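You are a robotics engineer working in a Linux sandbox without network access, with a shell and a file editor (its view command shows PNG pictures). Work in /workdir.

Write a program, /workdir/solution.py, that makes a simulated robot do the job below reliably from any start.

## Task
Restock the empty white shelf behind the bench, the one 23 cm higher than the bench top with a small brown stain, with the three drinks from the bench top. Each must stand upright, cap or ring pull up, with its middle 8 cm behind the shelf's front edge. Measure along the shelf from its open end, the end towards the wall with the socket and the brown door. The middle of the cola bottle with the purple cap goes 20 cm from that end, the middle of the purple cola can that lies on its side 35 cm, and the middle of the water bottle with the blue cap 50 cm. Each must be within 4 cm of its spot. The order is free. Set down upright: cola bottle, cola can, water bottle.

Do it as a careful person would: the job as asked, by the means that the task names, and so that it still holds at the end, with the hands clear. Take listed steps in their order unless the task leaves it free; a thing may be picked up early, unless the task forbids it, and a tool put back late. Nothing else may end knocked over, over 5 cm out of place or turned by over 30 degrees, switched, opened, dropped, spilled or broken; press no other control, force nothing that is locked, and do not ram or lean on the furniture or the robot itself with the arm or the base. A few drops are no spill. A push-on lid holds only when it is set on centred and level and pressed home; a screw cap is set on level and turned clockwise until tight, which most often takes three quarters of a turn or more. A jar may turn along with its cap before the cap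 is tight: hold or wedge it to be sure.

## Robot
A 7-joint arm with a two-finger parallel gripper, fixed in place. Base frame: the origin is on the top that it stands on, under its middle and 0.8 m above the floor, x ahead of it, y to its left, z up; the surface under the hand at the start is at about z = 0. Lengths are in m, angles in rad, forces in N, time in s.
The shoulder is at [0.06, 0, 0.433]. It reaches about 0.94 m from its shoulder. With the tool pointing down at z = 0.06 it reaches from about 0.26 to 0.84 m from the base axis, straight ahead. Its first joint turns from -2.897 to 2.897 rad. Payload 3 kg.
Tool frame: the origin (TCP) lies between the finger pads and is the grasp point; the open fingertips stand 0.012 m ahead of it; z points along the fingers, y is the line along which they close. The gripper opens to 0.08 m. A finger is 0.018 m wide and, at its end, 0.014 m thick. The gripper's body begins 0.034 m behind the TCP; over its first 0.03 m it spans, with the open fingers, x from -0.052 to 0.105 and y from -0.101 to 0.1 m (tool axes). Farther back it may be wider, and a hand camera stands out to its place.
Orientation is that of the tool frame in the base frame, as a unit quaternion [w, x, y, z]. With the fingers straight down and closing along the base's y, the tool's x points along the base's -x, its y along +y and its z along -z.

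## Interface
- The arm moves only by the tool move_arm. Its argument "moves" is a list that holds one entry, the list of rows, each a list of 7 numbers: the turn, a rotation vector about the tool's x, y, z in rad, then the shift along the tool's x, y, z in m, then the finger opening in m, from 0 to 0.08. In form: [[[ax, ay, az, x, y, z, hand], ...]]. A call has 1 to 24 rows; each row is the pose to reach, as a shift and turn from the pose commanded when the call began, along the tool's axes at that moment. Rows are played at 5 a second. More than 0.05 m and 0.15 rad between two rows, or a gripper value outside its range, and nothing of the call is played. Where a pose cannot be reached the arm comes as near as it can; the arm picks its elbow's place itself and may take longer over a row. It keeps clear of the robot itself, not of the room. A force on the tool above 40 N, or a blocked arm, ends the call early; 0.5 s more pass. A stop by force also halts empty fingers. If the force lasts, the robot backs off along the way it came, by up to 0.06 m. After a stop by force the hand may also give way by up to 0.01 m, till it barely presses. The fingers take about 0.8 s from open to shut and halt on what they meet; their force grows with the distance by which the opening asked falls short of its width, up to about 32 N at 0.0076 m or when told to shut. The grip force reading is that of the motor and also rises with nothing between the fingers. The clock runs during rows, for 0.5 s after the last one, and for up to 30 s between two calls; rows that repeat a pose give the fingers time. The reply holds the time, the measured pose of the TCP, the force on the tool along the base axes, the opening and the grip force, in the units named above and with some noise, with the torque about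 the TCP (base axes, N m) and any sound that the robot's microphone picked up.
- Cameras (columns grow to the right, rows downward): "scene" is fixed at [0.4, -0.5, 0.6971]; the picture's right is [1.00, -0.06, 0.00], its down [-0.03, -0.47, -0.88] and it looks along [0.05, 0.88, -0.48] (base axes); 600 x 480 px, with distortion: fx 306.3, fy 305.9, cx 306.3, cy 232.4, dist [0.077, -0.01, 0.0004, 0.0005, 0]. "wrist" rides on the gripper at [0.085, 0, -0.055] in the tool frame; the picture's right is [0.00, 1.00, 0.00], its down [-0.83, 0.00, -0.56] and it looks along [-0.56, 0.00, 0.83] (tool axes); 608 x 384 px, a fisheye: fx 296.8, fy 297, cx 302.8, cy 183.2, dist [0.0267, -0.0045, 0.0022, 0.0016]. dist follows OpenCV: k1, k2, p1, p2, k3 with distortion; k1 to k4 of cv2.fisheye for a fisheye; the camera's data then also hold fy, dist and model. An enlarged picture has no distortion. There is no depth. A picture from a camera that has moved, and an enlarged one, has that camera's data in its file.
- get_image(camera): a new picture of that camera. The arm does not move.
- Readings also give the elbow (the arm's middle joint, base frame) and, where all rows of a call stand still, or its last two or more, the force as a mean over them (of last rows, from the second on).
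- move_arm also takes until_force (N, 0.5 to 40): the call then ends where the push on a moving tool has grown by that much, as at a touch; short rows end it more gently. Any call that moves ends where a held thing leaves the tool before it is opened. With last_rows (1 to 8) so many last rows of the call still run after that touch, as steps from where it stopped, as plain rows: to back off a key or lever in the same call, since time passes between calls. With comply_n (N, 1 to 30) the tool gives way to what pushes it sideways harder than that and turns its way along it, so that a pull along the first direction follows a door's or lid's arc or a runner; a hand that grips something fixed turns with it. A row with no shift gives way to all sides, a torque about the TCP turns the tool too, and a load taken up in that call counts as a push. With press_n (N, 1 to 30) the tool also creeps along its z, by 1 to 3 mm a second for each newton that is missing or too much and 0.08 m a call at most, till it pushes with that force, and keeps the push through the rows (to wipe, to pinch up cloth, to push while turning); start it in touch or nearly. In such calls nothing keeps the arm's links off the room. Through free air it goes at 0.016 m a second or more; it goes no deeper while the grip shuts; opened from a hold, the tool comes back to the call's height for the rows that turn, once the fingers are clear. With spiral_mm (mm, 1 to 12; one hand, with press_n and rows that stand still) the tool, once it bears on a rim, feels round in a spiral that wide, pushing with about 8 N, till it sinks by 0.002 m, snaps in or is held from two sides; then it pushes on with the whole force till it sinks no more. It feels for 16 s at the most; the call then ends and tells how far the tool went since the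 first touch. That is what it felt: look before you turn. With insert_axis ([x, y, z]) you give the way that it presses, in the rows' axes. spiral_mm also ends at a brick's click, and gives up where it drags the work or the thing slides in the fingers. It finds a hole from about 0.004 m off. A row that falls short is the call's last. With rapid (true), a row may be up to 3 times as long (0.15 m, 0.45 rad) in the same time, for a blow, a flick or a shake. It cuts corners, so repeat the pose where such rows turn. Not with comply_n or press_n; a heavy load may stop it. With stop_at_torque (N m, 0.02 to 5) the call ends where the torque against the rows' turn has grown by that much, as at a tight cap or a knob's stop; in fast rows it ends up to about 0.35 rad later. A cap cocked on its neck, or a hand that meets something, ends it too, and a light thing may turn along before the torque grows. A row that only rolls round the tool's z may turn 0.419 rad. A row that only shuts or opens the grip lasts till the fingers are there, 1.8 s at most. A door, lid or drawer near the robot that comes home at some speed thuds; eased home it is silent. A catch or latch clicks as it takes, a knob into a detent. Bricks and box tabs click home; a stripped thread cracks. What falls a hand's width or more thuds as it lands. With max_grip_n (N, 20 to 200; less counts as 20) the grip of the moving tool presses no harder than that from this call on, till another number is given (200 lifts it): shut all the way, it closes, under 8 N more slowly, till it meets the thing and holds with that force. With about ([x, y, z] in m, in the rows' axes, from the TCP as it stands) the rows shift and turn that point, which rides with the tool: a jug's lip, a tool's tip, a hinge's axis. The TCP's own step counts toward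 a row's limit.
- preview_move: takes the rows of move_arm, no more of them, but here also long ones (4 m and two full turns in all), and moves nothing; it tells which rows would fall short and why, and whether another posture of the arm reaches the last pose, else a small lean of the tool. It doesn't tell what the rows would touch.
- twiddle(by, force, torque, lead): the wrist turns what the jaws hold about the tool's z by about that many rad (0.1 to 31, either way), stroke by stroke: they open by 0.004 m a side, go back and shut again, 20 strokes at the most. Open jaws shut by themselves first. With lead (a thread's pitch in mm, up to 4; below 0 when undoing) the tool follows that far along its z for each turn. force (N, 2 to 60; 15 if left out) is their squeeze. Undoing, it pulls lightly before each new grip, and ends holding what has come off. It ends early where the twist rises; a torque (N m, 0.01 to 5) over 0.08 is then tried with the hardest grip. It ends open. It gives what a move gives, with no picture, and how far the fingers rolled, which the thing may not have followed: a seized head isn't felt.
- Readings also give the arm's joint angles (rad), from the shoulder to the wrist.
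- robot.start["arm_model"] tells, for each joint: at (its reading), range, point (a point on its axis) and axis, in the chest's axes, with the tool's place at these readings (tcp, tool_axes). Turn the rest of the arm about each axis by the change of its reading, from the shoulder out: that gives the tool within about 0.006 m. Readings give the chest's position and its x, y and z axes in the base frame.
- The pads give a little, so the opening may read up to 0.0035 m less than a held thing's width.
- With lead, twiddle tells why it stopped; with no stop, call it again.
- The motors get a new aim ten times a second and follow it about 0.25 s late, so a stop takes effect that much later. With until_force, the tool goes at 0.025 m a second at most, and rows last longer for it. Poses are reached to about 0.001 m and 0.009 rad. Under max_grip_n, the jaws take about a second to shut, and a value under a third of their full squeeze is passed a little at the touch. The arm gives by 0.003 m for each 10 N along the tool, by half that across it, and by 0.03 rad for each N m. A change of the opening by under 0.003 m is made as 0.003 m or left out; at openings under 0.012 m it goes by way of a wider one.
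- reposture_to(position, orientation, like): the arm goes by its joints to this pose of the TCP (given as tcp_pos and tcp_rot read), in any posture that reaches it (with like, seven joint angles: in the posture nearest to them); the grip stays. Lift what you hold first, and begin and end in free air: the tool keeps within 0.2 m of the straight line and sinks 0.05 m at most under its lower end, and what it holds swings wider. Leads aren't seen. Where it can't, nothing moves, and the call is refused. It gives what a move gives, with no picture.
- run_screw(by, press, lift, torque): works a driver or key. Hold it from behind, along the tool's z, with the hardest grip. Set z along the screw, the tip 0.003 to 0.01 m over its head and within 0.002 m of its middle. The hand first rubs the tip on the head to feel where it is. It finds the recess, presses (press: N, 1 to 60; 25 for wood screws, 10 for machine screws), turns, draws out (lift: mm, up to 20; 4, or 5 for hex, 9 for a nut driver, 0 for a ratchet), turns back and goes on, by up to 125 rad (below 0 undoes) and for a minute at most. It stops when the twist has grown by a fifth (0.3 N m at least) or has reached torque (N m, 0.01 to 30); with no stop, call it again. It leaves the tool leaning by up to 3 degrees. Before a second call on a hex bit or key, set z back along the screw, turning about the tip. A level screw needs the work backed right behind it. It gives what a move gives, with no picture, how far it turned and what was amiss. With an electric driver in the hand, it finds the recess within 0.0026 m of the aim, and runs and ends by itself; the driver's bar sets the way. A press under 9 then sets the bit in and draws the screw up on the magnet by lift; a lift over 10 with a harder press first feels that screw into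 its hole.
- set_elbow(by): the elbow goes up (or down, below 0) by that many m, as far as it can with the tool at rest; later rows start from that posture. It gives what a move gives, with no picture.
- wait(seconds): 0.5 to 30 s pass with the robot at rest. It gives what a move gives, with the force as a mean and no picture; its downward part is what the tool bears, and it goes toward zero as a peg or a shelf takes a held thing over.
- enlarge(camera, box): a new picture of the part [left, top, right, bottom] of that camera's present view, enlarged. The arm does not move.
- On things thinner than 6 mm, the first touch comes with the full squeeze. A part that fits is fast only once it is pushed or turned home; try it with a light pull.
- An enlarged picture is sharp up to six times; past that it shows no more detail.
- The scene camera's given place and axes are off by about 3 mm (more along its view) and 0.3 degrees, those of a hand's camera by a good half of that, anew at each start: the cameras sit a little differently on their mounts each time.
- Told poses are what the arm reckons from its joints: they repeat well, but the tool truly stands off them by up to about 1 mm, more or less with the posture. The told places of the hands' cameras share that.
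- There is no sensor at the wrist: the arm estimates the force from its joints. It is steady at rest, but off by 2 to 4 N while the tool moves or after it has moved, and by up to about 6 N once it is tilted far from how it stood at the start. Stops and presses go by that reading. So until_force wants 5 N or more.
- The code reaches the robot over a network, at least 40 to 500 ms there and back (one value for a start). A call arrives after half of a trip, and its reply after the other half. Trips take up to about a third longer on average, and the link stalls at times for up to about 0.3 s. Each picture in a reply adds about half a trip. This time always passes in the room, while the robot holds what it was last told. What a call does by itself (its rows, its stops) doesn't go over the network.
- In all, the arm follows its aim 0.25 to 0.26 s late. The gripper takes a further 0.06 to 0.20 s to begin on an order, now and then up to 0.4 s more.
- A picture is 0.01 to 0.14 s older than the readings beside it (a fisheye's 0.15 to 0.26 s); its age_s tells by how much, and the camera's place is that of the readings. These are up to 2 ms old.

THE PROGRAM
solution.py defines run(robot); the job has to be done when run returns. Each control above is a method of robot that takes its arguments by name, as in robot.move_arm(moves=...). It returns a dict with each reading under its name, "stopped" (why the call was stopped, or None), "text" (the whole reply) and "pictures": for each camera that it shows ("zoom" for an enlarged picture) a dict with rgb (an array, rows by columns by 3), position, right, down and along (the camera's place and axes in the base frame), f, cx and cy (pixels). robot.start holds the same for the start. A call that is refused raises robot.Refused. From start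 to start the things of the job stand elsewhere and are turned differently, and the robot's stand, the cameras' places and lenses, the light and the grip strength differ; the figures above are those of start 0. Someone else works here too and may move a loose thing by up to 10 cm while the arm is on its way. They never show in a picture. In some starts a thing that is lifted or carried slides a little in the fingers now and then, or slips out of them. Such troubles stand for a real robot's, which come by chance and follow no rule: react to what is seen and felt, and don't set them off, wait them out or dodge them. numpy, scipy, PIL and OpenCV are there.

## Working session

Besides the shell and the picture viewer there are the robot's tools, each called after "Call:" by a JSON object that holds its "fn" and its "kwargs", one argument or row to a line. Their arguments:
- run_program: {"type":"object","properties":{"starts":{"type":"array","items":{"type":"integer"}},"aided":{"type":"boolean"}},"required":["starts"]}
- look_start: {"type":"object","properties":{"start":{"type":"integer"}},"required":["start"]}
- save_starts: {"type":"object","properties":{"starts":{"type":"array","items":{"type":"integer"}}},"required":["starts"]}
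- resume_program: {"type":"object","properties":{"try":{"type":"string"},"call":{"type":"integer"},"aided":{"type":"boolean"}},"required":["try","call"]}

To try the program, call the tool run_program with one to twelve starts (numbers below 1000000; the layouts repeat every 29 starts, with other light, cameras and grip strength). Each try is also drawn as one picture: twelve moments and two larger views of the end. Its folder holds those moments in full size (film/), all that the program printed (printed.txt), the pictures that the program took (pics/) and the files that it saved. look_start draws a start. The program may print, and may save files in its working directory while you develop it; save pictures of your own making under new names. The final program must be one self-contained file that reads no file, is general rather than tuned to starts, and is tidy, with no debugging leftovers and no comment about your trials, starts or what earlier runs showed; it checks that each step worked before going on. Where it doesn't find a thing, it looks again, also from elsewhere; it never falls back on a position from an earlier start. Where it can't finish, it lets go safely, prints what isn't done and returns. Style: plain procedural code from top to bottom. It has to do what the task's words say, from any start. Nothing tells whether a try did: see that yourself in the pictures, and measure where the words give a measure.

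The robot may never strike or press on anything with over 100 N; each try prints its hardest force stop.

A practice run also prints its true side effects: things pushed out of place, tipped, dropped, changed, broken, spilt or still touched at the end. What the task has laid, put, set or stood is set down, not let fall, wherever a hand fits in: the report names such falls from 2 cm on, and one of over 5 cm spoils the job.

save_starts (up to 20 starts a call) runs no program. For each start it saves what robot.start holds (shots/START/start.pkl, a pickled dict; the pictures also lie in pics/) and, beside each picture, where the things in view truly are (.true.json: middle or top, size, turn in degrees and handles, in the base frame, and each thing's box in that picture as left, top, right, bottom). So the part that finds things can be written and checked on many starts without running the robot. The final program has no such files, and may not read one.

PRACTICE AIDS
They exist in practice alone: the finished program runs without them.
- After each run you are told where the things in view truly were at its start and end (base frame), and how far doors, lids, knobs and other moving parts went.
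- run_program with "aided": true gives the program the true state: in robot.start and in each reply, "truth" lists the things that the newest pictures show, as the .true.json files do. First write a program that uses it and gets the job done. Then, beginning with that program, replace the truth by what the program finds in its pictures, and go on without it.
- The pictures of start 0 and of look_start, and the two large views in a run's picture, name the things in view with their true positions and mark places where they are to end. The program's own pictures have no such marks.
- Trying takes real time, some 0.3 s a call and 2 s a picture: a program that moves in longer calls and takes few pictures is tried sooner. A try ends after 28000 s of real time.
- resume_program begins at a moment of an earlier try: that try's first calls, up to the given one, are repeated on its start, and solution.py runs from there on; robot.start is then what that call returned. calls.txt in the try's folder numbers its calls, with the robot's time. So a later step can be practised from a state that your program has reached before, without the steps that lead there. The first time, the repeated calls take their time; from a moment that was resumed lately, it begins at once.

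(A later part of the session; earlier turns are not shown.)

View /workdir/pics/m_scene0.png

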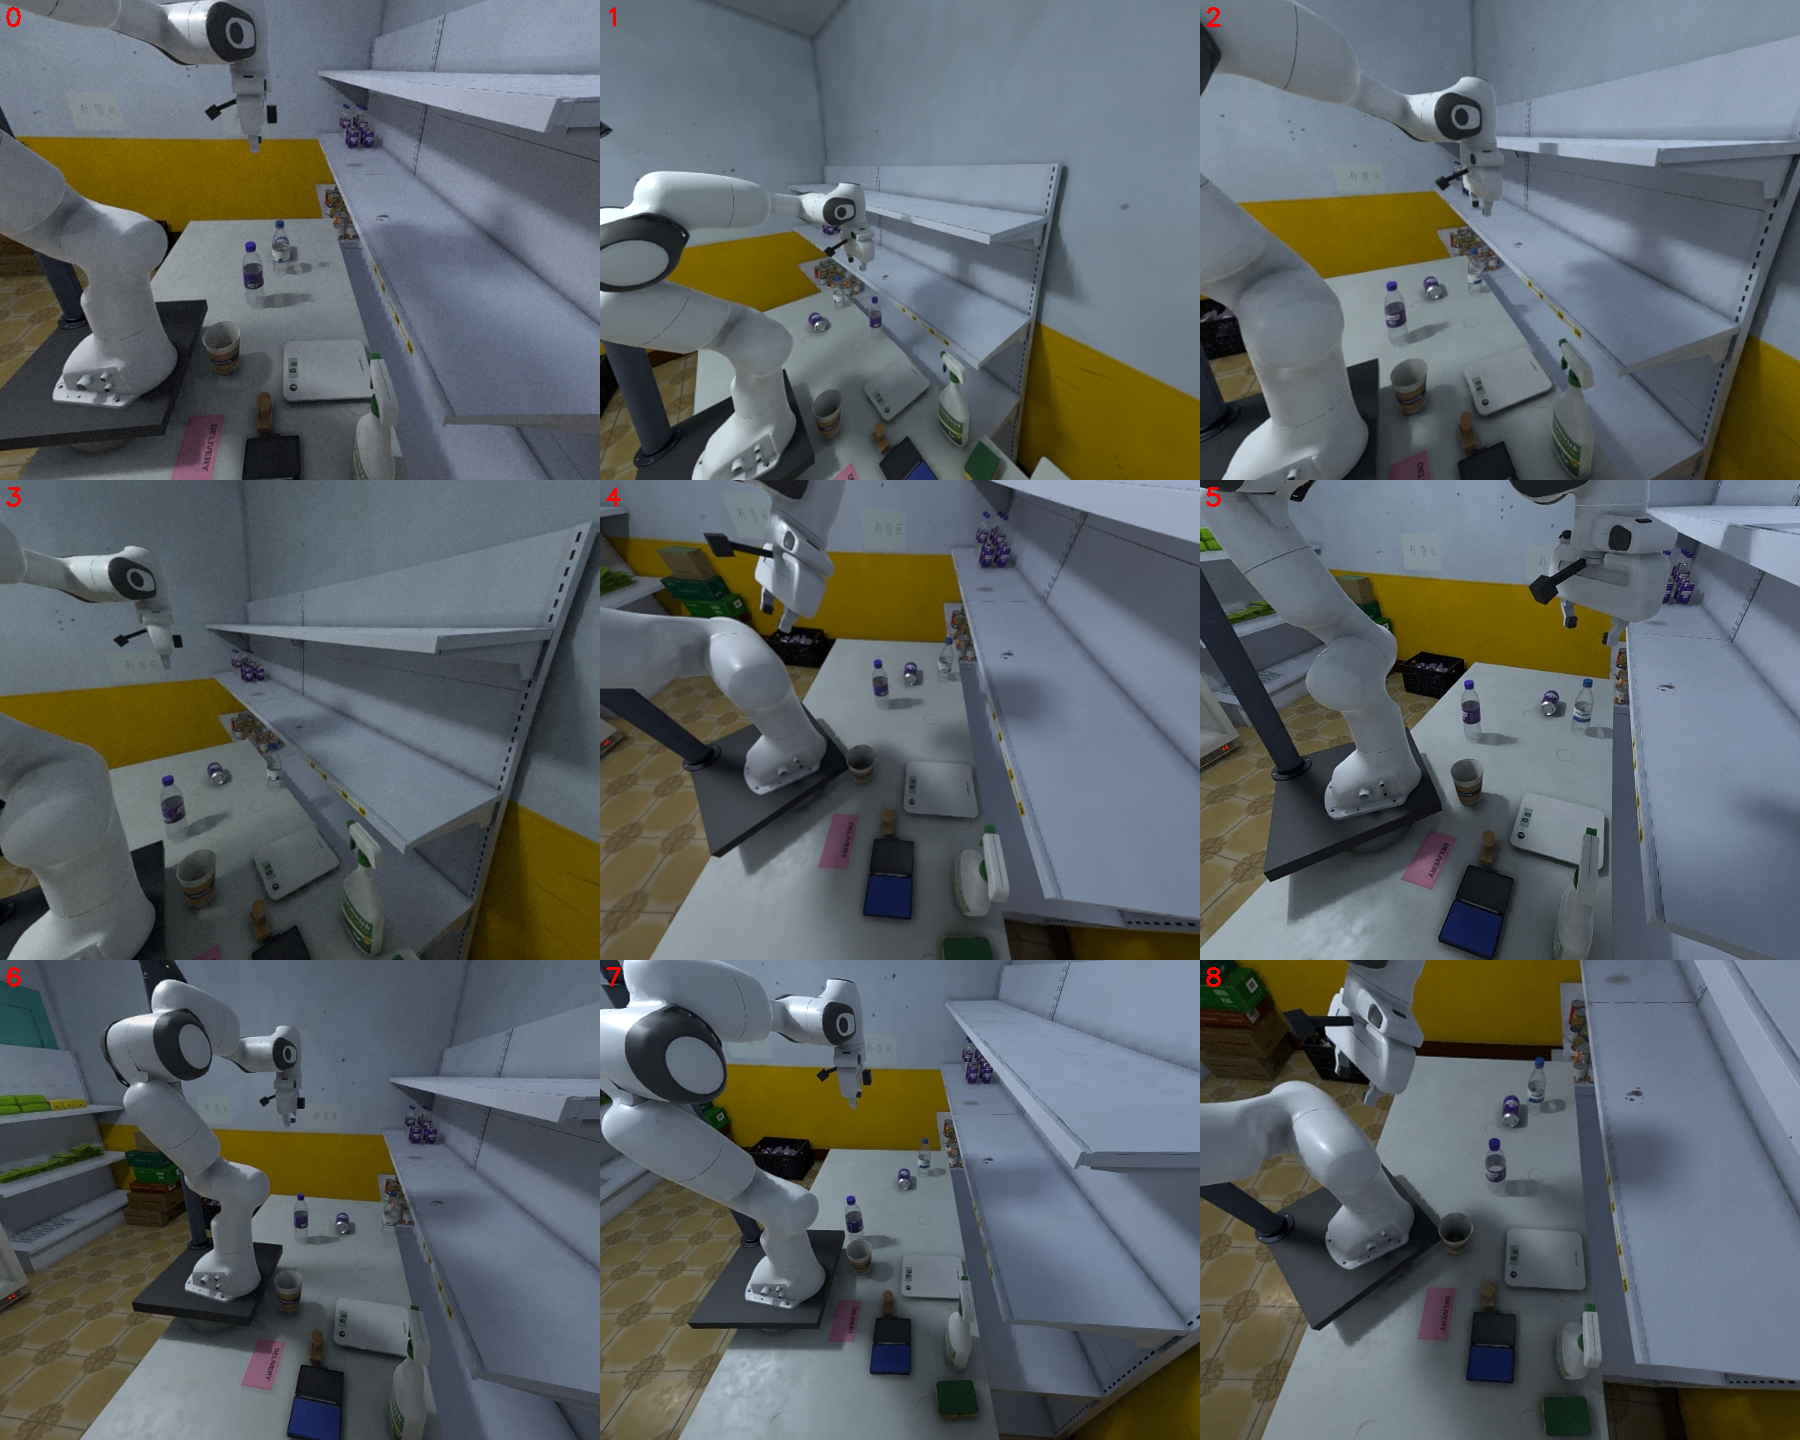

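View /workdir/pics/m_wrist0.png

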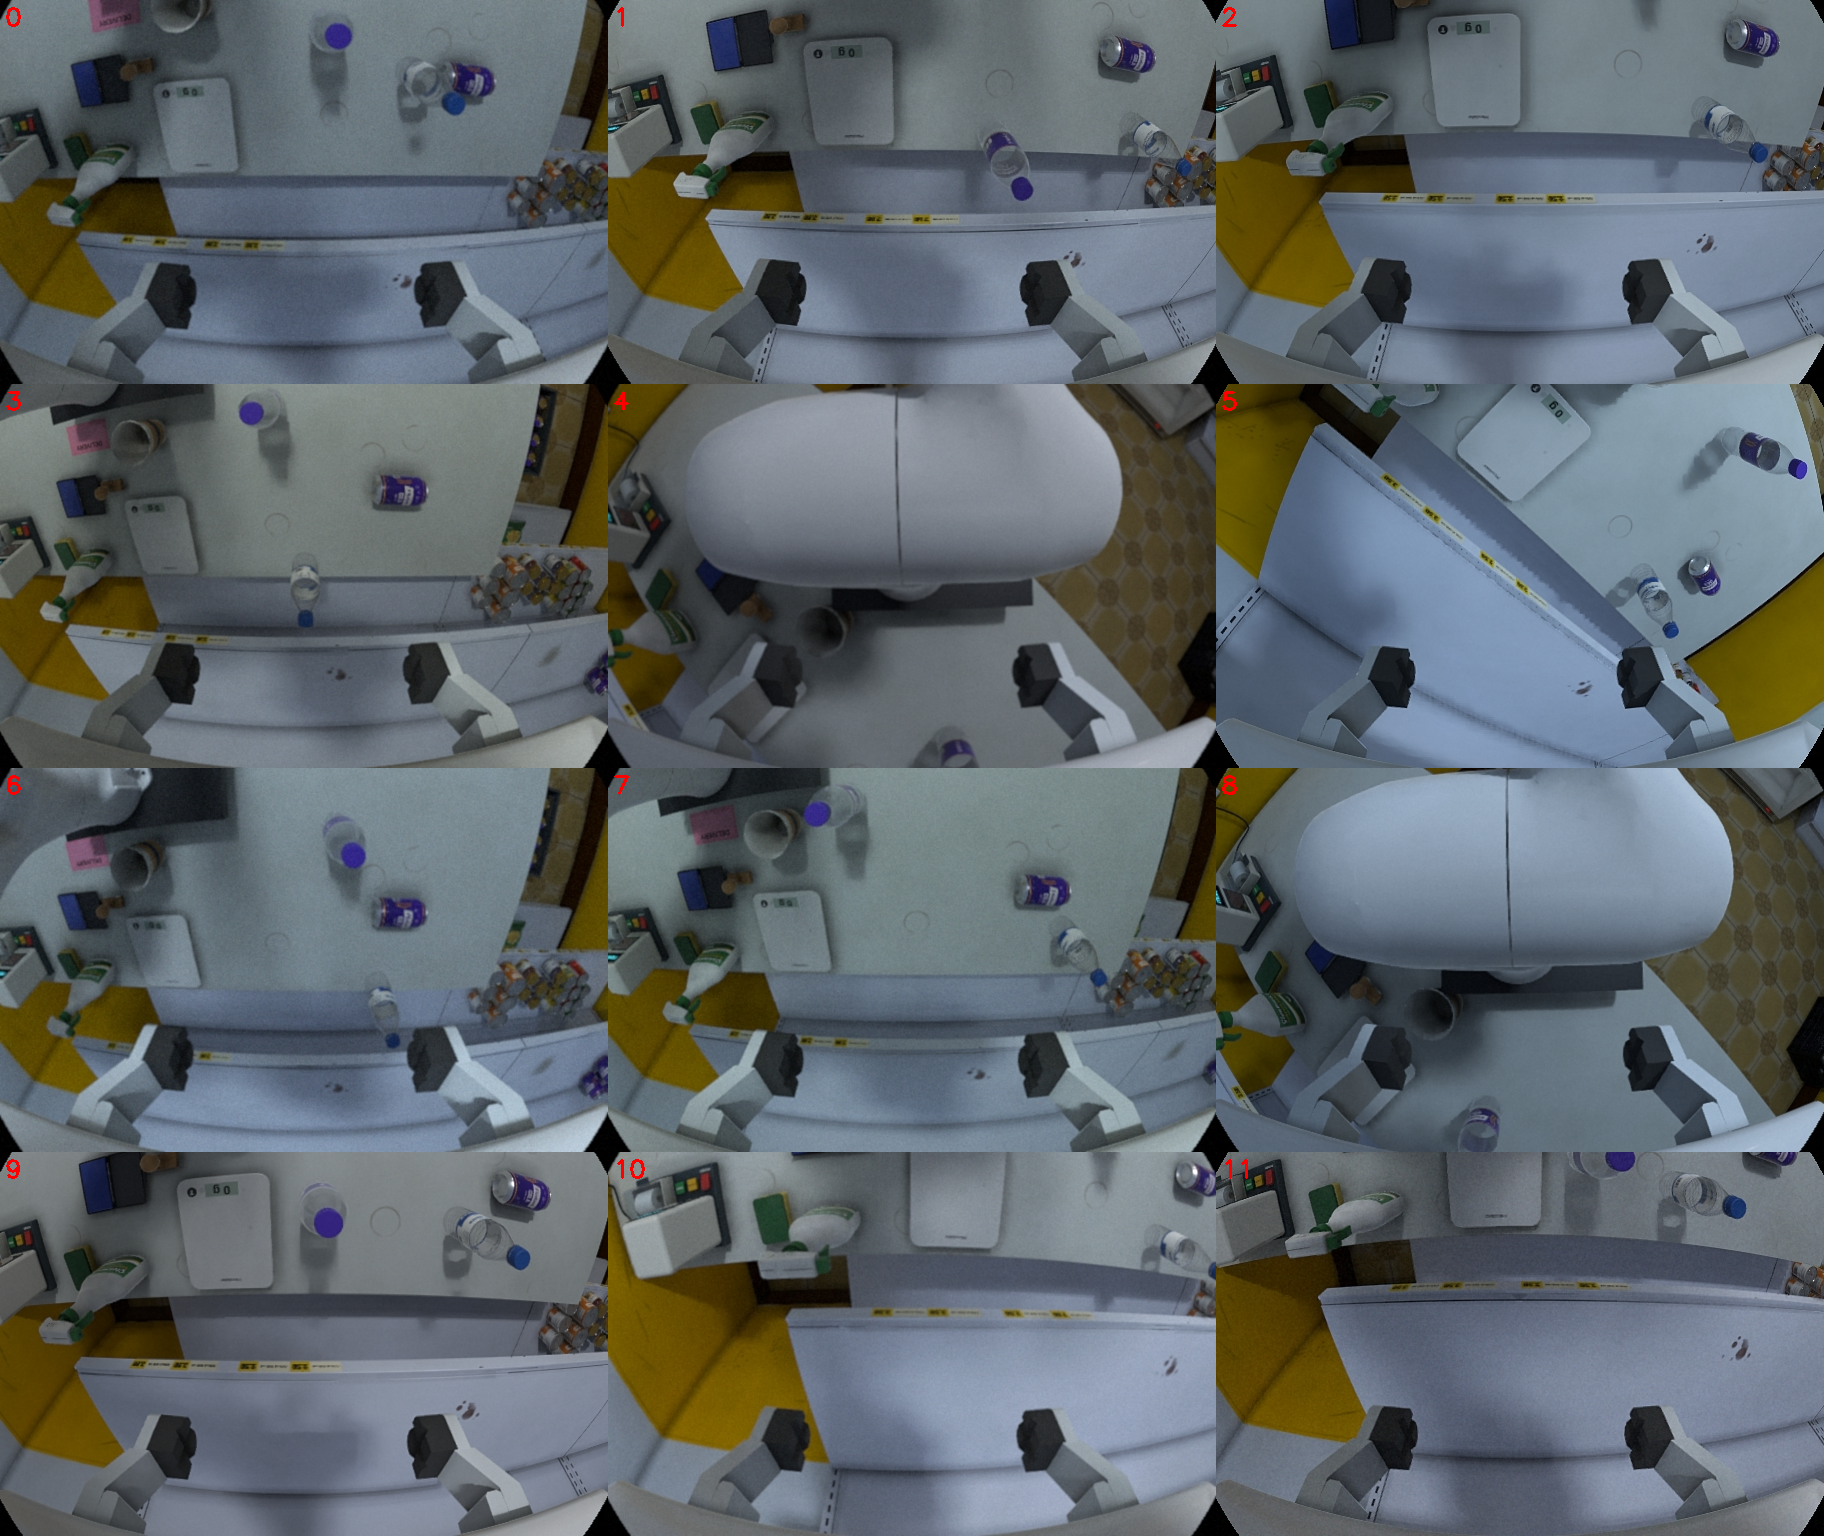

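```bash
cd /workdir; cat > geo.py <<'E'
import json,pickle,numpy as np,cv2
from scipy.spatial.transform import Rotation as Rot
def load(s):
    d=pickle.load(open(f'shots/{s}/start.pkl','rb'))
    T={}
    for c in ('scene','wrist'):
        for t in json.load(open(f'shots/{s}/pics/000_{c}.true.json'))['things']: T[t['name']]=t
    return d,T
def shelf_true(T):
    t=T['bench rack drinks shelf']; a=np.radians(t['yaw'])
    R=Rot.from_euler('z',a).as_matrix()
    o=np.array([t['top'][0],t['top'][1],0])-R@np.array([0.192,0.60,0])
    return o,R
def project(pic,P):
    P=np.atleast_2d(P)-np.asarray(pic['position'])
    x,y,z=P@np.asarray(pic['right']),P@np.asarray(pic['down']),P@np.asarray(pic['along'])
    d=pic.get('dist')
    if pic.get('model')=='fisheye':
        r=np.hypot(x,y)+1e-12;th=np.arctan2(r,z);t2=th*th
        s=th*(1+t2*(d[0]+t2*(d[1]+t2*(d[2]+t2*d[3]))))/r
        a,b=x*s,y*s
    else:
        a,b=x/z,y/z
        if d is not None:
            r2=a*a+b*b;k=1+r2*(d[0]+r2*(d[1]+r2*d[4]))
            a,b=a*k+2*d[2]*a*b+d[3]*(r2+2*a*a),b*k+d[2]*(r2+2*b*b)+2*d[3]*a*b
    return np.stack([pic['cx']+pic['f']*a,pic['cy']+pic.get('fy',pic['f'])*b],-1)
def rays(pic,uv):
    uv=np.atleast_2d(np.asarray(uv,float))
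    K=np.array([[pic['f'],0,pic['cx']],[0,pic.get('fy',pic['f']),pic['cy']],[0,0,1]])
    if pic.get('model')=='fisheye':
        n=cv2.fisheye.undistortPoints(uv[:,None],K,np.asarray(pic['dist'],float))[:,0]
    else:
        n=cv2.undistortPoints(uv[:,None],K,np.asarray(pic.get('dist',np.zeros(5)),float))[:,0]
    v=n[:,:1]*np.asarray(pic['right'])+n[:,1:]*np.asarray(pic['down'])+np.asarray(pic['along'])
    return v/np.linalg.norm(v,axis=1,keepdims=True)
def tri(obs):
    A=np.zeros((3,3));b=np.zeros(3)
    for o,v in obs:
        M=np.eye(3)-np.outer(v,v);A+=M;b+=M@o
    p=np.linalg.solve(A,b)
    return p,[np.linalg.norm(np.cross(p-o,v)) for o,v in obs]
def triS(l):
    obs=[]
    for s,c,uv in l:
        d,T=load(s);o,R=shelf_true(T);p=d['pictures'][c]
        obs.append((R.T@(p['position']-o),R.T@rays(p,uv)[0]))
    p,e=tri(obs);return np.round(p,3),np.round(e,3)
E
python3 -c "
from geo import *
print('upper corner',triS([(0,'scene',(557,97)),(1,'scene',(390,236)),(2,'scene',(459,149)),(3,'scene',(436,156)),(7,'scene',(484,195))]))
print('upper corner low',triS([(0,'scene',(549,130)),(1,'scene',(390,244)),(2,'scene',(457,166)),(3,'scene',(435,172)),(7,'scene',(478,208))]))
print('shelf corner',triS([(0,'scene',(447,418)),(1,'scene',(379,362)),(2,'scene',(428,369)),(3,'scene',(404,363)),(7,'scene',(402,360)),(8,'scene',(438,402))]))
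print('spray top',triS([(0,'scene',(375,354)),(1,'scene',(344,353)),(2,'scene',(362,341)),(3,'scene',(351,343))]))
print('cup top',triS([(0,'scene',(221,334)),(2,'scene',(209,369)),(3,'scene',(196,384)),(8,'scene',(257,265))]))
for s in range(29):
    d,T=load(s);o,R=shelf_true(T)
    print(s,np.round(o,3),'base in S',np.round(R.T@(np.array([0.06,0,0])-o),3)[:2],[np.round(R.T@(np.array(T[n]['centre'])-o),3)[:2] for n in('cola bottle','cola can','water bottle')], 'cam',np.round(R.T@(d['pictures']['scene']['position']-o),2))
"
python3 -c "
from geo import *
for s in (0,1,4,5):
    d,T=load(s);print(d['joint angles'],d['elbow']);print(d['arm_model'])
"
```

```text
upper corner (array([ 0.003, -0.   ,  0.669]), array([0.003, 0.001, 0.004, 0.005, 0.005]))
upper corner low (array([0.007, 0.001, 0.644]), array([0.003, 0.002, 0.004, 0.004, 0.002]))
shelf corner (array([-0.003, -0.004,  0.24 ]), array([0.008, 0.004, 0.009, 0.005, 0.011, 0.013]))
spray top (array([-0.091,  0.071,  0.276]), array([0.004, 0.005, 0.008, 0.   ]))
cup top (array([-0.4  ,  0.319,  0.089]), array([0.011, 0.009, 0.002, 0.009]))
0 [ 0.62 -0.22  0.  ] base in S [-0.56  0.22] [array([-0.348,  0.532]), array([-0.265,  0.827]), array([-0.264,  0.708])] cam [-0.22 -0.28  0.7 ]
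1 [ 0.62 -0.32  0.  ] base in S [-0.56  0.32] [array([-0.06 ,  0.549]), array([-0.265,  0.827]), array([-0.1  ,  0.909])] cam [-0.57 -0.33  0.86]
2 [ 0.62 -0.17  0.  ] base in S [-0.56  0.17] [array([-0.42 ,  0.561]), array([-0.265,  0.827]), array([-0.083,  0.754])] cam [-0.4  -0.33  0.7 ]
3 [ 0.62 -0.22  0.  ] base in S [-0.56  0.22] [array([-0.44 ,  0.548]), array([-0.265,  0.827]), array([-0.056,  0.622])] cam [-0.4  -0.28  0.7 ]
4 [ 0.248 -0.629  0.   ] base in S [-0.578  0.312] [array([-0.379,  0.628]), array([-0.265,  0.827]), array([-0.1  ,  0.834])] cam [-0.23 -0.05  0.7 ]
5 [ 0.318 -0.558  0.   ] base in S [-0.577  0.213] [array([-0.5  ,  0.556]), array([-0.265,  0.828]), array([-0.128,  0.707])] cam [-0.12 -0.25  0.7 ]
6 [ 0.62 -0.27  0.  ] base in S [-0.56  0.27] [array([-0.441,  0.683]), array([-0.265,  0.827]), array([-0.046,  0.813])] cam [-0.22 -0.38  0.7 ]
7 [ 0.62 -0.17  0.  ] base in S [-0.56  0.17] [array([-0.441,  0.423]), array([-0.265,  0.827]), array([-0.16 ,  0.913])] cam [-0.22 -0.33  0.86]
8 [ 0.248 -0.629  0.   ] base in S [-0.578  0.312] [array([-0.296,  0.497]), array([-0.265,  0.827]), array([-0.174,  0.872])] cam [-0.23 -0.05  0.86]
9 [ 0.62 -0.17  0.  ] base in S [-0.56  0.17] [array([-0.205,  0.429]), array([-0.265,  0.827]), array([-0.177,  0.704])] cam [-0.22 -0.33  0.86]
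10 [ 0.62 -0.22  0.  ] base in S [-0.56  0.22] [array([-0.362,  0.546]), array([-0.265,  0.827]), array([-0.099,  0.746])] cam [-0.22 -0.43  0.86]
11 [ 0.62 -0.27  0.  ] base in S [-0.56  0.27] [array([-0.167,  0.421]), array([-0.265,  0.827]), array([-0.129,  0.609])] cam [-0.22 -0.23  0.86]
12 [ 0.62 -0.27  0.  ] base in S [-0.56  0.27] [array([-0.232,  0.436]), array([-0.265,  0.827]), array([-0.109,  0.539])] cam [-0.22  0.92  0.86]
13 [ 0.62 -0.32  0.  ] base in S [-0.56  0.32] [array([-0.05 ,  0.608]), array([-0.265,  0.827]), array([-0.352,  0.657])] cam [-0.4   0.97  0.86]
14 [ 0.62 -0.32  0.  ] base in S [-0.56  0.32] [array([-0.292,  0.563]), array([-0.265,  0.827]), array([-0.039,  0.813])] cam [-0.57  0.97  0.7 ]
15 [ 0.62 -0.27  0.  ] base in S [-0.56  0.27] [array([-0.296,  0.643]), array([-0.265,  0.827]), array([-0.109,  0.546])] cam [-0.4   0.77  0.86]
16 [ 0.62 -0.27  0.  ] base in S [-0.56  0.27] [array([-0.233,  0.712]), array([-0.265,  0.827]), array([-0.158,  0.446])] cam [-0.57  0.77  0.7 ]
17 [ 0.62 -0.27  0.  ] base in S [-0.56  0.27] [array([-0.326,  0.417]), array([-0.265,  0.827]), array([-0.265,  0.515])] cam [-0.4   0.92  0.86]
18 [ 0.62 -0.22  0.  ] base in S [-0.56  0.22] [array([-0.262,  0.557]), array([-0.265,  0.827]), array([-0.18 ,  0.897])] cam [-0.22 -0.28  0.86]
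19 [ 0.62 -0.32  0.  ] base in S [-0.56  0.32] [array([-0.239,  0.4  ]), array([-0.265,  0.827]), array([-0.255,  0.512])] cam [-0.22 -0.18  0.86]
20 [ 0.62 -0.27  0.  ] base in S [-0.56  0.27] [array([-0.328,  0.428]), array([-0.265,  0.827]), array([-0.329,  0.706])] cam [-0.22  0.92  0.7 ]
21 [ 0.62 -0.22  0.  ] base in S [-0.56  0.22] [array([-0.382,  0.56 ]), array([-0.265,  0.827]), array([-0.165,  0.637])] cam [-0.22 -0.28  0.86]
22 [ 0.62 -0.32  0.  ] base in S [-0.56  0.32] [array([-0.221,  0.652]), array([-0.265,  0.827]), array([-0.127,  0.525])] cam [-0.22  0.97  0.7 ]
23 [ 0.62 -0.27  0.  ] base in S [-0.56  0.27] [array([-0.151,  0.526]), array([-0.265,  0.827]), array([-0.31,  0.59])] cam [-0.22 -0.23  0.86]
24 [ 0.248 -0.629  0.   ] base in S [-0.578  0.312] [array([-0.284,  0.478]), array([-0.265,  0.827]), array([-0.152,  0.676])] cam [-0.23 -0.05  0.7 ]
25 [ 0.62 -0.27  0.  ] base in S [-0.56  0.27] [array([-0.363,  0.742]), array([-0.265,  0.827]), array([-0.333,  0.58 ])] cam [-0.22 -0.23  0.7 ]
26 [ 0.62 -0.22  0.  ] base in S [-0.56  0.22] [array([-0.25 ,  0.606]), array([-0.265,  0.827]), array([-0.122,  0.481])] cam [-0.22 -0.28  0.86]
27 [ 0.62 -0.32  0.  ] base in S [-0.56  0.32] [array([-0.2  ,  0.705]), array([-0.265,  0.827]), array([-0.072,  0.478])] cam [-0.4  -0.33  0.86]
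28 [ 0.62 -0.27  0.  ] base in S [-0.56  0.27] [array([-0.403,  0.565]), array([-0.265,  0.827]), array([-0.078,  0.738])] cam [-0.22 -0.38  0.7 ]
[1.114, -0.613, -0.239, 2.365, -0.14, 1.379, 0.944] [0.0259, -0.1129, 0.7381]
{'at': [1.11352, -0.61296, -0.23928, 2.36405, -0.1398, 1.37951, 0.94352], 'range': [[-2.86234, 2.86234], [-1.72788, 1.72788], [-2.86234, 2.86234], [0.10472, 3.03687], [-2.86234, 2.86234], [-0.57596, 3.12414], [-3.64774, 2.07694]], 'point': [[0.06, 0.0, 0.0], [0.06, 0.0, 0.0], [-0.0203, -0.1631, 0.2585], [0.0262, -0.1129, 0.3046], [0.266, 0.1981, 0.3115], [0.266, 0.1981, 0.3115], [0.3176, 0.2692, 0.2045]], 'axis': [[0.0, 0.0, 1.0], [-0.8973, 0.4415, 0.0], [-0.254, -0.5162, 0.8179], [-0.7861, 0.6029, 0.1364], [0.5763, 0.7947, -0.1908], [-0.8096, 0.587, -0.0003], [-0.0002, -0.0008, -1.0]], 'slides': [False, False, False, False, False, False, False], 'tcp': [0.3176, 0.2692, 0.1045], 'tool_axes': [[-1.0, 0.0001, 0.0002], [0.0001, 1.0, -0.0008], [-0.0002, -0.0008, -1.0]]}
[0.325, -0.712, -0.108, 2.487, -0.072, 1.365, 0.257] [-0.0741, -0.0539, 0.7261]
{'at': [0.32463, -0.7114, -0.10856, 2.48675, -0.07173, 1.36415, 0.25639], 'range': [[-2.86234, 2.86234], [-1.72788, 1.72788], [-2.86234, 2.86234], [0.10472, 3.03687], [-2.86234, 2.86234], [-0.57596, 3.12414], [-3.64774, 2.07694]], 'point': [[0.06, 0.0, 0.0], [0.06, 0.0, 0.0], [-0.1355, -0.0658, 0.2394], [-0.0738, -0.0545, 0.2929], [0.3075, 0.0396, 0.2946], [0.3075, 0.0396, 0.2946], [0.3926, 0.0621, 0.1875]], 'axis': [[0.0, 0.0, 1.0], [-0.3189, 0.9478, 0.0], [-0.6188, -0.2082, 0.7575], [-0.2392, 0.9684, 0.0707], [0.9465, 0.2489, -0.2055], [-0.2541, 0.9672, 0.0007], [-0.0004, 0.0006, -1.0]], 'slides': [False, False, False, False, False, False, False], 'tcp': [0.3925, 0.0621, 0.0875], 'tool_axes': [[-1.0, -0.0005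, 0.0004], [-0.0005, 1.0, 0.0006], [-0.0004, 0.0006, -1.0]]}
[0.003, -1.058, 0.0, 2.702, 0.01, 2.18, 0.024] [-0.175, -0.0009, 0.6601]
{'at': [0.00314, -1.05715, -0.00052, 2.7016, 0.01047, 2.18079, 0.02374], 'range': [[-2.86234, 2.86234], [-1.72788, 1.72788], [-2.86234, 2.86234], [0.10472, 3.03687], [-2.86234, 2.86234], [-0.57596, 3.12414], [-3.64774, 2.07694]], 'point': [[0.06, 0.0, 0.0], [0.06, 0.0, 0.0], [-0.2152, -0.0009, 0.1553], [-0.1747, -0.0008, 0.2271], [0.2143, 0.0003, 0.2812], [0.2143, 0.0003, 0.2812], [0.215, 0.0018, 0.1427]], 'axis': [[0.0, 0.0, 1.0], [-0.0031, 1.0, 0.0], [-0.871, -0.0027, 0.4913], [-0.0028, 1.0, 0.0005], [0.9973, 0.0029, -0.0735], [-0.0021, 0.9999, 0.0109], [-0.6315, 0.0072, -0.7754]], 'slides': [False, False, False, False, False, False, False], 'tcp': [0.1518, 0.0025, 0.0651], 'tool_axes': [[-0.7752, 0.0153, 0.6315], [0.0164, 0.9999, -0.0041], [-0.6315, 0.0072, -0.7754]]}
[-0.454, -0.396, -0.218, 2.197, -0.086, 1.333, -0.637] [0.0089, 0.0051, 0.7561]
{'at': [-0.45466, -0.39671, -0.21764, 2.1965, -0.08552, 1.3343, -0.63652], 'range': [[-2.86234, 2.86234], [-1.72788, 1.72788], [-2.86234, 2.86234], [0.10472, 3.03687], [-2.86234, 2.86234], [-0.57596, 3.12414], [-3.64774, 2.07694]], 'point': [[0.06, 0.0, 0.0], [0.06, 0.0, 0.0], [-0.0497, 0.0536, 0.2915], [0.0092, 0.005, 0.3226], [0.3209, -0.2338, 0.3125], [0.3209, -0.2338, 0.3125], [0.3918, -0.286, 0.2055]], 'axis': [[0.0, 0.0, 1.0], [0.4391, 0.8984, 0.0], [-0.3471, 0.1696, 0.9223], [0.6077, 0.7898, 0.0834], [0.7823, -0.5771, -0.2345], [0.5937, 0.8047, 0.0004], [0.0001, 0.0004, -1.0]], 'slides': [False, False, False, False, False, False, False], 'tcp': [0.3918, -0.2859, 0.1055], 'tool_axes': [[-1.0, -0.0008, -0.0001], [-0.0008, 1.0, 0.0004], [0.0001, 0.0004, -1.0]]}
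```

```bash
cd /workdir; cat > lib0.py <<'E'
import numpy as np, cv2, pickle, time
from scipy.spatial.transform import Rotation as Rot
UP=np.array([0,0,1.0])
def unit(v): v=np.asarray(v,float); return v/np.linalg.norm(v)
def pose_of(r):
    w,x,y,z=r['tcp_rot']; return np.array(r['tcp_pos'],float),Rot.from_quat([x,y,z,w]).as_matrix()
def quat(R):
    x,y,z,w=Rot.from_matrix(R).as_quat(); return [float(w),float(x),float(y),float(z)]
def frame(z,x):
    z=unit(z);x=unit(np.asarray(x,float)-z*np.dot(x,z));return np.stack([x,np.cross(z,x),z],1)
class Arm: pass
A=Arm()
def setup(st):
    m=st['arm_model'];c=np.array(st['chest position'])
    A.at=np.array(m['at']);A.lo,A.hi=np.array(m['range']).T
    A.pt=np.array(m['point'])+c;A.ax=np.array([unit(a) for a in m['axis']]);A.tcp=np.array(m['tcp'])+c
    A.R=Rot.from_matrix(np.array(m['tool_axes']).T).as_matrix()
def fk(Q):
    Q=np.atleast_2d(Q);n=len(Q);R=np.tile(np.eye(3),(n,1,1));t=np.zeros((n,3));P=[];X=[]
    for j in range(7):
        P.append(R@A.pt[j]+t);X.append(R@A.ax[j])
        R=R@Rot.from_rotvec(np.outer(Q[:,j]-A.at[j],A.ax[j])).as_matrix()
        t=P[-1]-R@A.pt[j]
    return R@A.tcp+t,R@A.R,np.stack(P,1),np.stack(X,1)
def ik(p,R,Q,it=40,margin=0.05):
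    Q=np.array(np.atleast_2d(Q),float)
    for i in range(it):
        t,T,P,X=fk(Q)
        e=np.hstack([p-t,0.3*Rot.from_matrix(R@T.transpose(0,2,1)).as_rotvec()])
        J=np.concatenate([np.cross(X,t[:,None]-P),0.3*X],2)
        d=(J@np.linalg.solve(J.transpose(0,2,1)@J+1e-4*np.eye(6),e[...,None]))[...,0]
        d*=np.minimum(1,0.5/(np.abs(d).max(1,keepdims=True)+1e-9))
        Q=np.clip(Q+d,A.lo+margin,A.hi-margin)
    return Q,np.linalg.norm(e,axis=1)<1e-3
def line(robot,r,p,R,hand,step=0.03,turn=0.1,**kw):
    while True:
        p0,R0=pose_of(r);d=R0.T@(p-p0);w=Rot.from_matrix(R0.T@R).as_rotvec()
        n=int(max(1,np.ceil(np.linalg.norm(d)/step),np.ceil(np.linalg.norm(w)/turn)))
        rows=[[*map(float,w*k/n),*map(float,d*k/n),hand] for k in range(1,min(n,24)+1)]
        r=robot.move_arm(moves=[rows],**kw)
        if n<=24 or r['stopped']: return r
def best(p,R,q0,n=60):
    rng=np.random.default_rng(0)
    Q,ok=ik(p,R,np.vstack([q0,rng.uniform(A.lo,A.hi,(n,7))]))
    Q=Q[ok]
    if not len(Q): return None
    return Q[np.argmin(np.linalg.norm(Q-q0,axis=1))]
E
cat lib0.py > solution.py; cat >> solution.py <<'E'
def run(robot):
    r=robot.start;setup(r)
    print(r['truth'])
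    R=frame([0,0,-1],[-1,0,0])
    r=line(robot,r,np.array([0.40,0.2,0.55]),R,0.08);print(r['text']);print(r.keys(), r['pictures'].keys())
    # side view of the bottles
    p=np.array([0.40,0.17,0.36]);R=frame([-0.3,0.8,-0.4],[0,0,1])
    q=best(p,R,np.array(r['joint angles']));print(q)
    p0,R0=pose_of(r)
    print(robot.preview_move(moves=[[[*map(float,Rot.from_matrix(R0.T@R).as_rotvec()),*map(float,R0.T@(p-p0)),0.08]]])['text'])
    try:
        r=robot.reposture_to(position=p.tolist(),orientation=quat(R),like=q.tolist());print(r['text'])
    except robot.Refused as e: print('refused',e)
    r=robot.get_image(camera='wrist');print(r['text'],r.keys())
    r=robot.enlarge(camera='scene',box=[215,205,315,315]);print(r['text'],{k:v for k,v in r['pictures']['zoom'].items() if k!='rgb'},r['pictures']['zoom']['rgb'].shape)
    r=robot.enlarge(camera='scene',box=[400,350,520,450])
    r=robot.enlarge(camera='scene',box=[200,20,500,260])
    r=robot.enlarge(camera='wrist',box=[200,90,400,290]);print(r['text'],{k:v for k,v in r['pictures']['zoom'].items() if k!='rgb'},r['pictures']['zoom']['rgb'].shape)
E
```

```text
(no output)
```

Call:
{"fn": "run_program", "kwargs": {
  "starts": [0],
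  "aided": true
}}

```text
start 0: the program ran to its end; ended at 5 s after 8 calls; force stops 0; side effects: none; picture: runs/004_start0/film.png
truly, at the start (base frame, m): cola bottle middle [0.272, 0.312, 0.113], turned 110.0 degrees; bench rack drinks shelf top [0.812, 0.38, 0.23], turned 0.0 degrees; cola can middle [0.355, 0.607, 0.033], turned 0.0 degrees; water bottle middle [0.356, 0.488, 0.107], turned 177.0 degrees; bottle cap middle [0.272, 0.312, 0.221], turned 110.0 degrees; lid middle [0.356, 0.488, 0.21], turned 177.0 degrees
truly, at the end (base frame, m): cola bottle middle [0.272, 0.312, 0.113], turned 110.0 degrees; bench rack drinks shelf top [0.812, 0.38, 0.23], turned 0.0 degrees; cola can middle [0.355, 0.607, 0.033], turned 0.0 degrees; water bottle middle [0.356, 0.488, 0.107], turned 177.0 degrees; bottle cap middle [0.272, 0.312, 0.221], turned 110.0 degrees; lid middle [0.356, 0.488, 0.21], turned 177.0 degrees; tasting cup middle [0.22, 0.07, 0.056], turned 0.0 degrees; spray bottle trigger middle [0.535, -0.153, 0.225], turned to -0.0 degrees (shut 0.0, open 20.0); kitchen scale middle [0.48, 0.04, 0.009], turned -90.0 degrees; kitchen scale tare button middle [0.394, -0.015, 0.019], slid to -0.0 (shut 0.0, open 0.002); rubber stamp middle [0.33, -0.07, 0.039], turned -90.0 degrees
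truly, parts that move: spray bottle trigger turns from 0 (shut) to 20 (open) degrees: -0 at the start, -0 to -0 on the way, -0 at the end; kitchen scale tare button slides from 0 (shut) to 2 (open) mm: -0 at the start, -0 to -0 on the way, -0 at the end
, {'name': 'bench rack drinks shelf', 'top': [0.812, 0.38, 0.23], 'size': [0.35, 1.14], 'yaw': 0.0}, {'name': 'cola can', 'centre': [0.355, 0.607, 0.033], 'size': [0.066, 0.066, 0.115], 'yaw': 0.0, 'tilt': 90, 'foot_top_z': [-0.004, 0.071]}, {'name': 'water bottle', 'centre': [0.356, 0.488, 0.107], 'size': [0.064, 0.064, 0.213], 'yaw': 177.0, 'tilt': 0, 'foot_top_z': [0.0, 0.213]}, {'name': 'bottle cap', 'centre': [0.272, 0.312, 0.221], 'size': [0.031, 0.031, 0.016], 'yaw': 110.0, 'tilt': 0, 'foot_top_z': [0.214, 0.229]}, {'name': 'lid', 'centre': [0.356, 0.488, 0.21], 'size': [0.032, 0.032, 0.013], 'yaw': 177.0, 'tilt': 0, 'foot_top_z': [0.204, 0.217]}]
time_s: 1.4
tcp_pos: [0.3997, 0.1993, 0.55]
tcp_rot: [-0.001, 0.0, 1.0, 0.0]
ft_force: [-0.2, 0.9, -2.3]
moment: [-0.17, 0.07, 0.0]
gripper_width: 0.08
finger_force: 0.0
joint angles: [1.045, -0.578, -0.401, 2.276, -0.216, 1.41, 0.738]
elbow: [0.033, -0.1102, 0.739]
joints allow a turn about the tool's z of: [1.571, -5.236]
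chest position: [0.0001, -0.0001, 0.4328]
chest axes: [[1.0, 0.0, 0.0], [0.0, 1.0, 0.0], [0.0, 0.0, 1.0]]
dict_keys(['stopped', 'text', 'time_s', 'tcp_pos', 'tcp_rot', 'ft_force', 'moment', 'gripper_width', 'finger_force', 'joint angles', 'elbow', "joints allow a turn about the tool's z of", 'chest position', 'chest axes', 'truth', 'pictures']) dict_keys([])
[ 1.09226155 -0.29200016 -1.05918352  2.6168458   0.87869433  1.24380176
  0.75941335]
every row is in reach
time_s: 3.8
tcp_pos: [0.4001, 0.1697, 0.3605]
tcp_rot: [-0.442, 0.482, 0.692, 0.306]
ft_force: [-0.5, -0.8, -0.5]
moment: [0.25, -0.04, -0.26]
gripper_width: 0.08
finger_force: 0.1
joint angles: [1.031, -0.262, -1.002, 2.613, 0.902, 1.269, 0.745]
elbow: [0.1, -0.0689, 0.7503]
chest position: [0.0001, -0.0001, 0.4328]
chest axes: [[1.0, 0.0, 0.0], [0.0, 1.0, 0.0], [0.0, 0.0, 1.0]]
taken dict_keys(['stopped', 'text', 'taken', 'truth', 'pictures'])
4.37 times; it has an f, cx and cy of its own {'position': array([ 0.4   , -0.5   ,  0.6971]), 'right': array([ 0.9984, -0.0557,  0.    ]), 'down': array([-0.0265, -0.4745, -0.8799]), 'along': array([ 0.049 ,  0.8785, -0.4752]), 'f': 1337.4, 'cx': 478.9, 'cy': 119.6, 'age_s': 0.08} (479, 600, 3)
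2.81 times; it has an f, cx and cy of its own {'position': array([0.4058, 0.1571, 0.4612]), 'right': array([ 0.9362,  0.3515, -0.0025]), 'down': array([ 0.3013, -0.8058, -0.5098]), 'along': array([-0.1812,  0.4766, -0.8603]), 'f': 834.4, 'cx': 312.9, 'cy': 281.6, 'age_s': 0.247} (608, 608, 3)
```

```bash
cd /workdir; ls runs/004_start0 runs/004_start0/pics; cat runs/004_start0/calls.txt; python3 -c "
import cv2,glob,numpy as np
f=sorted(glob.glob('runs/004_start0/pics/*.png'));print(f)
ims=[cv2.imread(x) for x in f if '000' not in x]
ims=[cv2.copyMakeBorder(i,0,608-i.shape[0],0,608-i.shape[1],0) for i in ims]
while len(ims)%3: ims.append(ims[0]*0)
cv2.imwrite('pics/a.png',np.vstack([np.hstack(ims[i:i+3]) for i in range(0,len(ims),3)]))"
```

```text
runs/004_start0:
calls.txt
film
film.png
pics
printed.txt
solution.py

runs/004_start0/pics:
000_scene.json
000_scene.png
000_wrist.json
000_wrist.png
004_wrist.json
004_wrist.png
005_zoom.json
005_zoom.png
006_zoom.json
006_zoom.png
007_zoom.json
007_zoom.png
008_zoom.json
008_zoom.png
1 1.4 s move_arm
2 1.5 s preview_move
3 3.8 s reposture_to
4 4.0 s get_image
5 4.1 s enlarge
6 4.3 s enlarge
7 4.5 s enlarge
8 4.7 s enlarge
['runs/004_start0/pics/000_scene.png', 'runs/004_start0/pics/000_wrist.png', 'runs/004_start0/pics/004_wrist.png', 'runs/004_start0/pics/005_zoom.png', 'runs/004_start0/pics/006_zoom.png', 'runs/004_start0/pics/007_zoom.png', 'runs/004_start0/pics/008_zoom.png']
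```

View /workdir/pics/a.png

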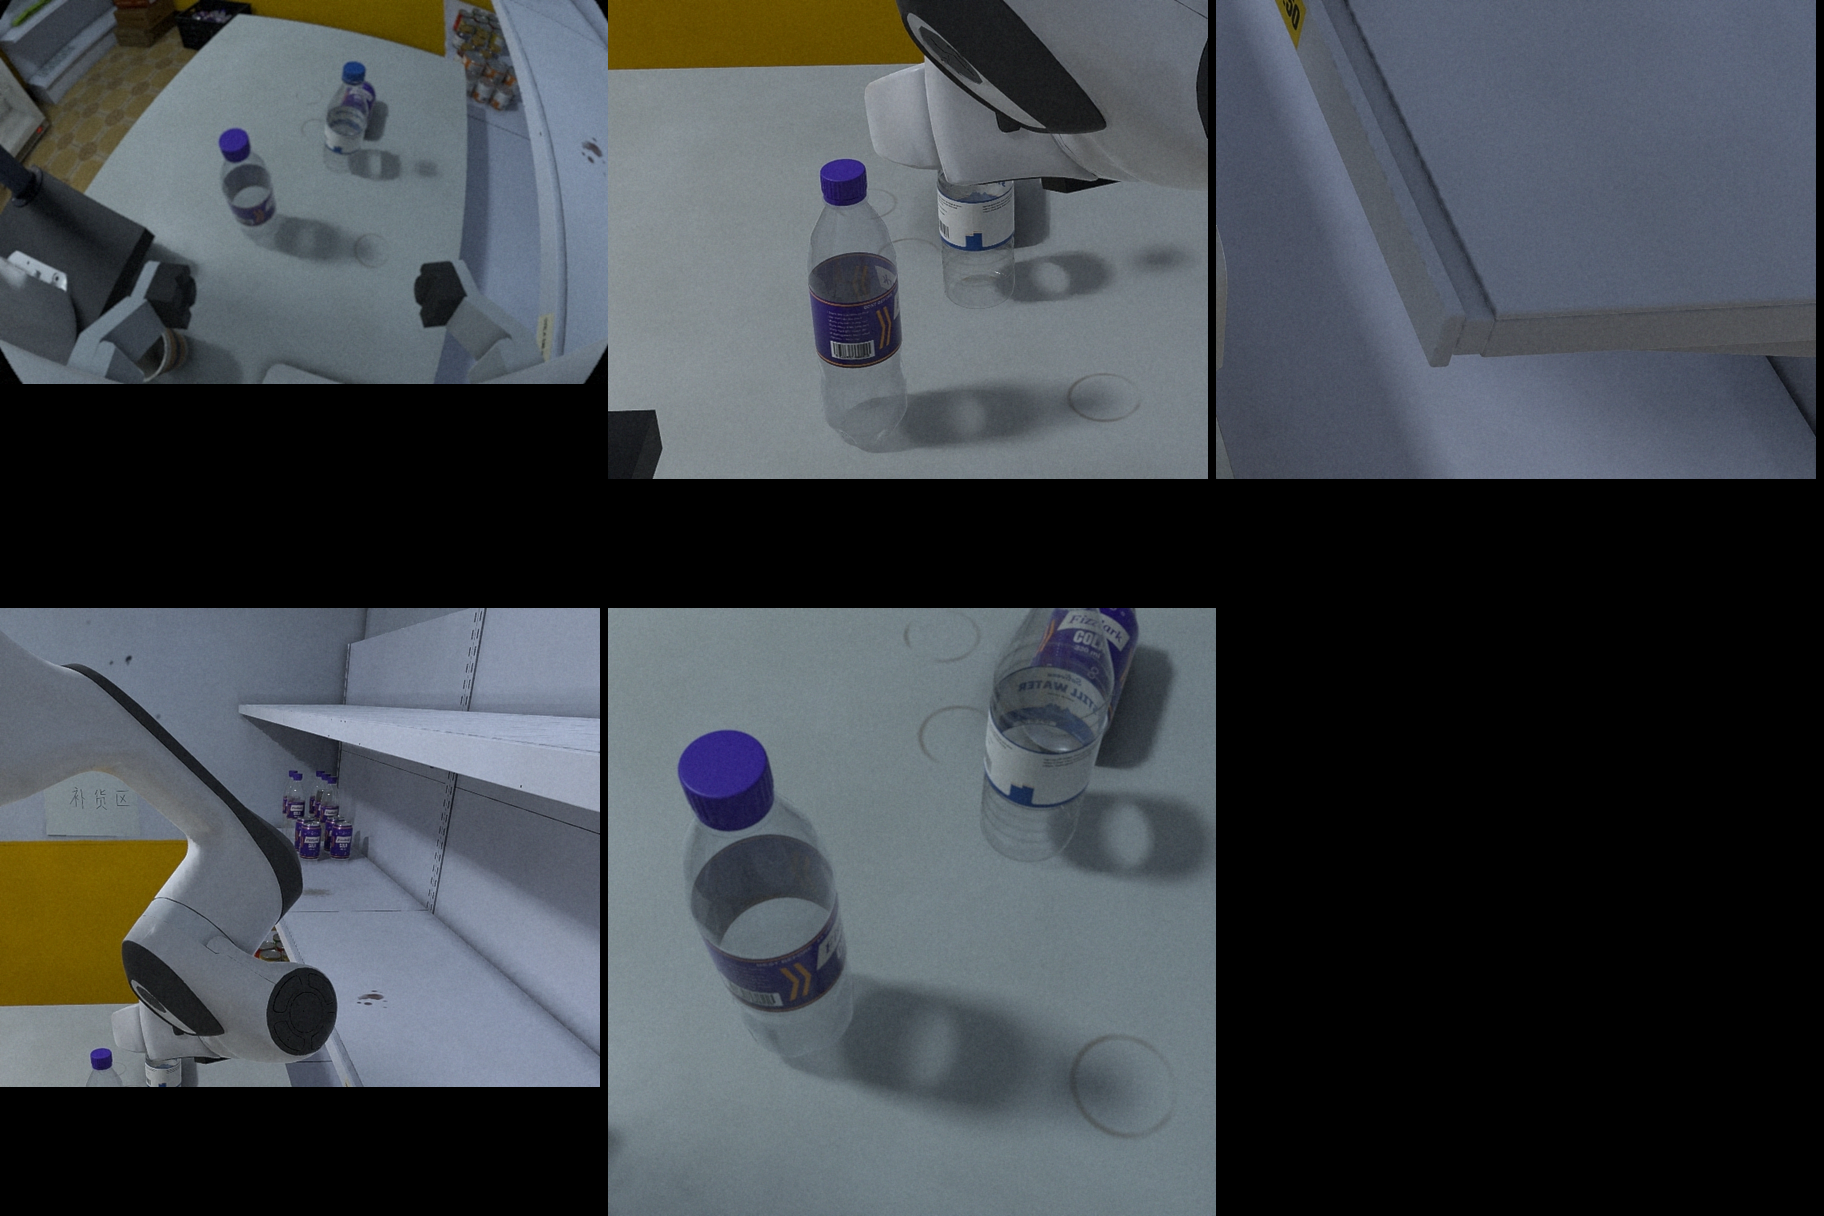

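```bash
cd /workdir; cat > t1.py <<'E'
from geo import *
import lib0
from lib0 import *
def triB(l):
    obs=[]
    for s,c,uv in l:
        d,T=load(s);p=d['pictures'][c];obs.append((p['position'],rays(p,uv)[0]))
    p,e=tri(obs);return np.round(p,3),np.round(e,3)
print('post foot',triB([(0,'scene',(72,322)),(1,'scene',(60,448)),(4,'scene',(104,277)),(5,'scene',(92,288)),(8,'scene',(72,266))]))
print('plate fl',triB([(0,'scene',(206,300)),(4,'scene',(224,238)),(8,'scene',(200,215)),(7,'scene',(243,271))]))
print('plate fr',triB([(0,'scene',(166,427)),(4,'scene',(249,281)),(8,'scene',(242,274)),(7,'scene',(237,364)),(5,'scene',(241,328))]))
print('plate br',triB([(4,'scene',(113,370)),(8,'scene',(115,364)),(7,'scene',(92,364)),(5,'scene',(65,393))]))
def spheres(Q):
    t,R,P,X=fk(Q)
    S,U,E,W=P[:,1],P[:,2],P[:,3],P[:,4]
    a2,a3,a4,a5,a6=X[:,1],X[:,2],X[:,3],X[:,4],X[:,5]
    z=R[:,:,2];B=t-0.207*z
    L=[(S+0.15*a3,.07),(S+0.24*a3,.065),(E+0.055*a4,.065),(E-0.055*a4,.065),(W-0.29*a5,.065),(W-0.22*a5,.06),(W-0.14*a5+0.07*a6,.05),(W-0.07*a5+0.085*a6,.045),(W+0.075*a6,.058),(W,.058),(B-0.035*z,.052),(B+0.02*z,.052),(B+0.08*z,.05)]
    H=[((0,y,-0.067),.036) for y in(-.072,-.036,0,.036,.072)]+[((0.088,0,-0.06),.03),((0.045,0,-0.08),.025),((-0.04,0,-0.06),.028),((0.06,0,-0.125),.032)]+[((0,y,zz),.014) for y in(-.048,.048) for zz in(0,-0.022)]
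    L+=[(t+R@np.array(h),r) for h,r in H]
    return np.stack([l[0] for l in L],1),np.array([l[1] for l in L])
ims=[]
for s in (0,5,6,4,10,14):
    d,T=load(s);setup(d);p=d['pictures']['scene']
    C,r=spheres(np.array(d['joint angles']))
    im=cv2.resize(p['rgb'],None,fx=2,fy=2)
    for c,rr in zip(C[0],r):
        v=unit(c-p['position']);F=frame(v,[0.1,0.2,1]);a=np.linspace(0,6.3,30)
        if v@p['along']<0.4: continue
        uv=project(p,c+rr*(np.outer(np.cos(a),F[:,0])+np.outer(np.sin(a),F[:,1])))
        cv2.polylines(im,[np.int32(uv*2)],True,(255,0,0),1)
    u,v=(project(p,d['tcp_pos'])[0]*2).astype(int)
    im=cv2.copyMakeBorder(im,600,600,600,600,0)[v+600-400:v+600+100,u+600-400:u+600+200]
    ims.append(im)
cv2.imwrite('pics/a.png',np.vstack([np.hstack(ims[:3]),np.hstack(ims[3:])])[...,::-1])
E
python3 t1.py
```

```text
post foot (array([-0.162,  0.154,  0.115]), array([0.014, 0.009, 0.004, 0.004, 0.019]))
plate fl (array([0.168, 0.109, 0.148]), array([0.03 , 0.048, 0.023, 0.041]))
plate fr (array([ 0.155, -0.096,  0.036]), array([0.02 , 0.011, 0.005, 0.027, 0.008]))
plate br (array([-0.198, -0.12 ,  0.09 ]), array([0.008, 0.012, 0.008, 0.008]))
```

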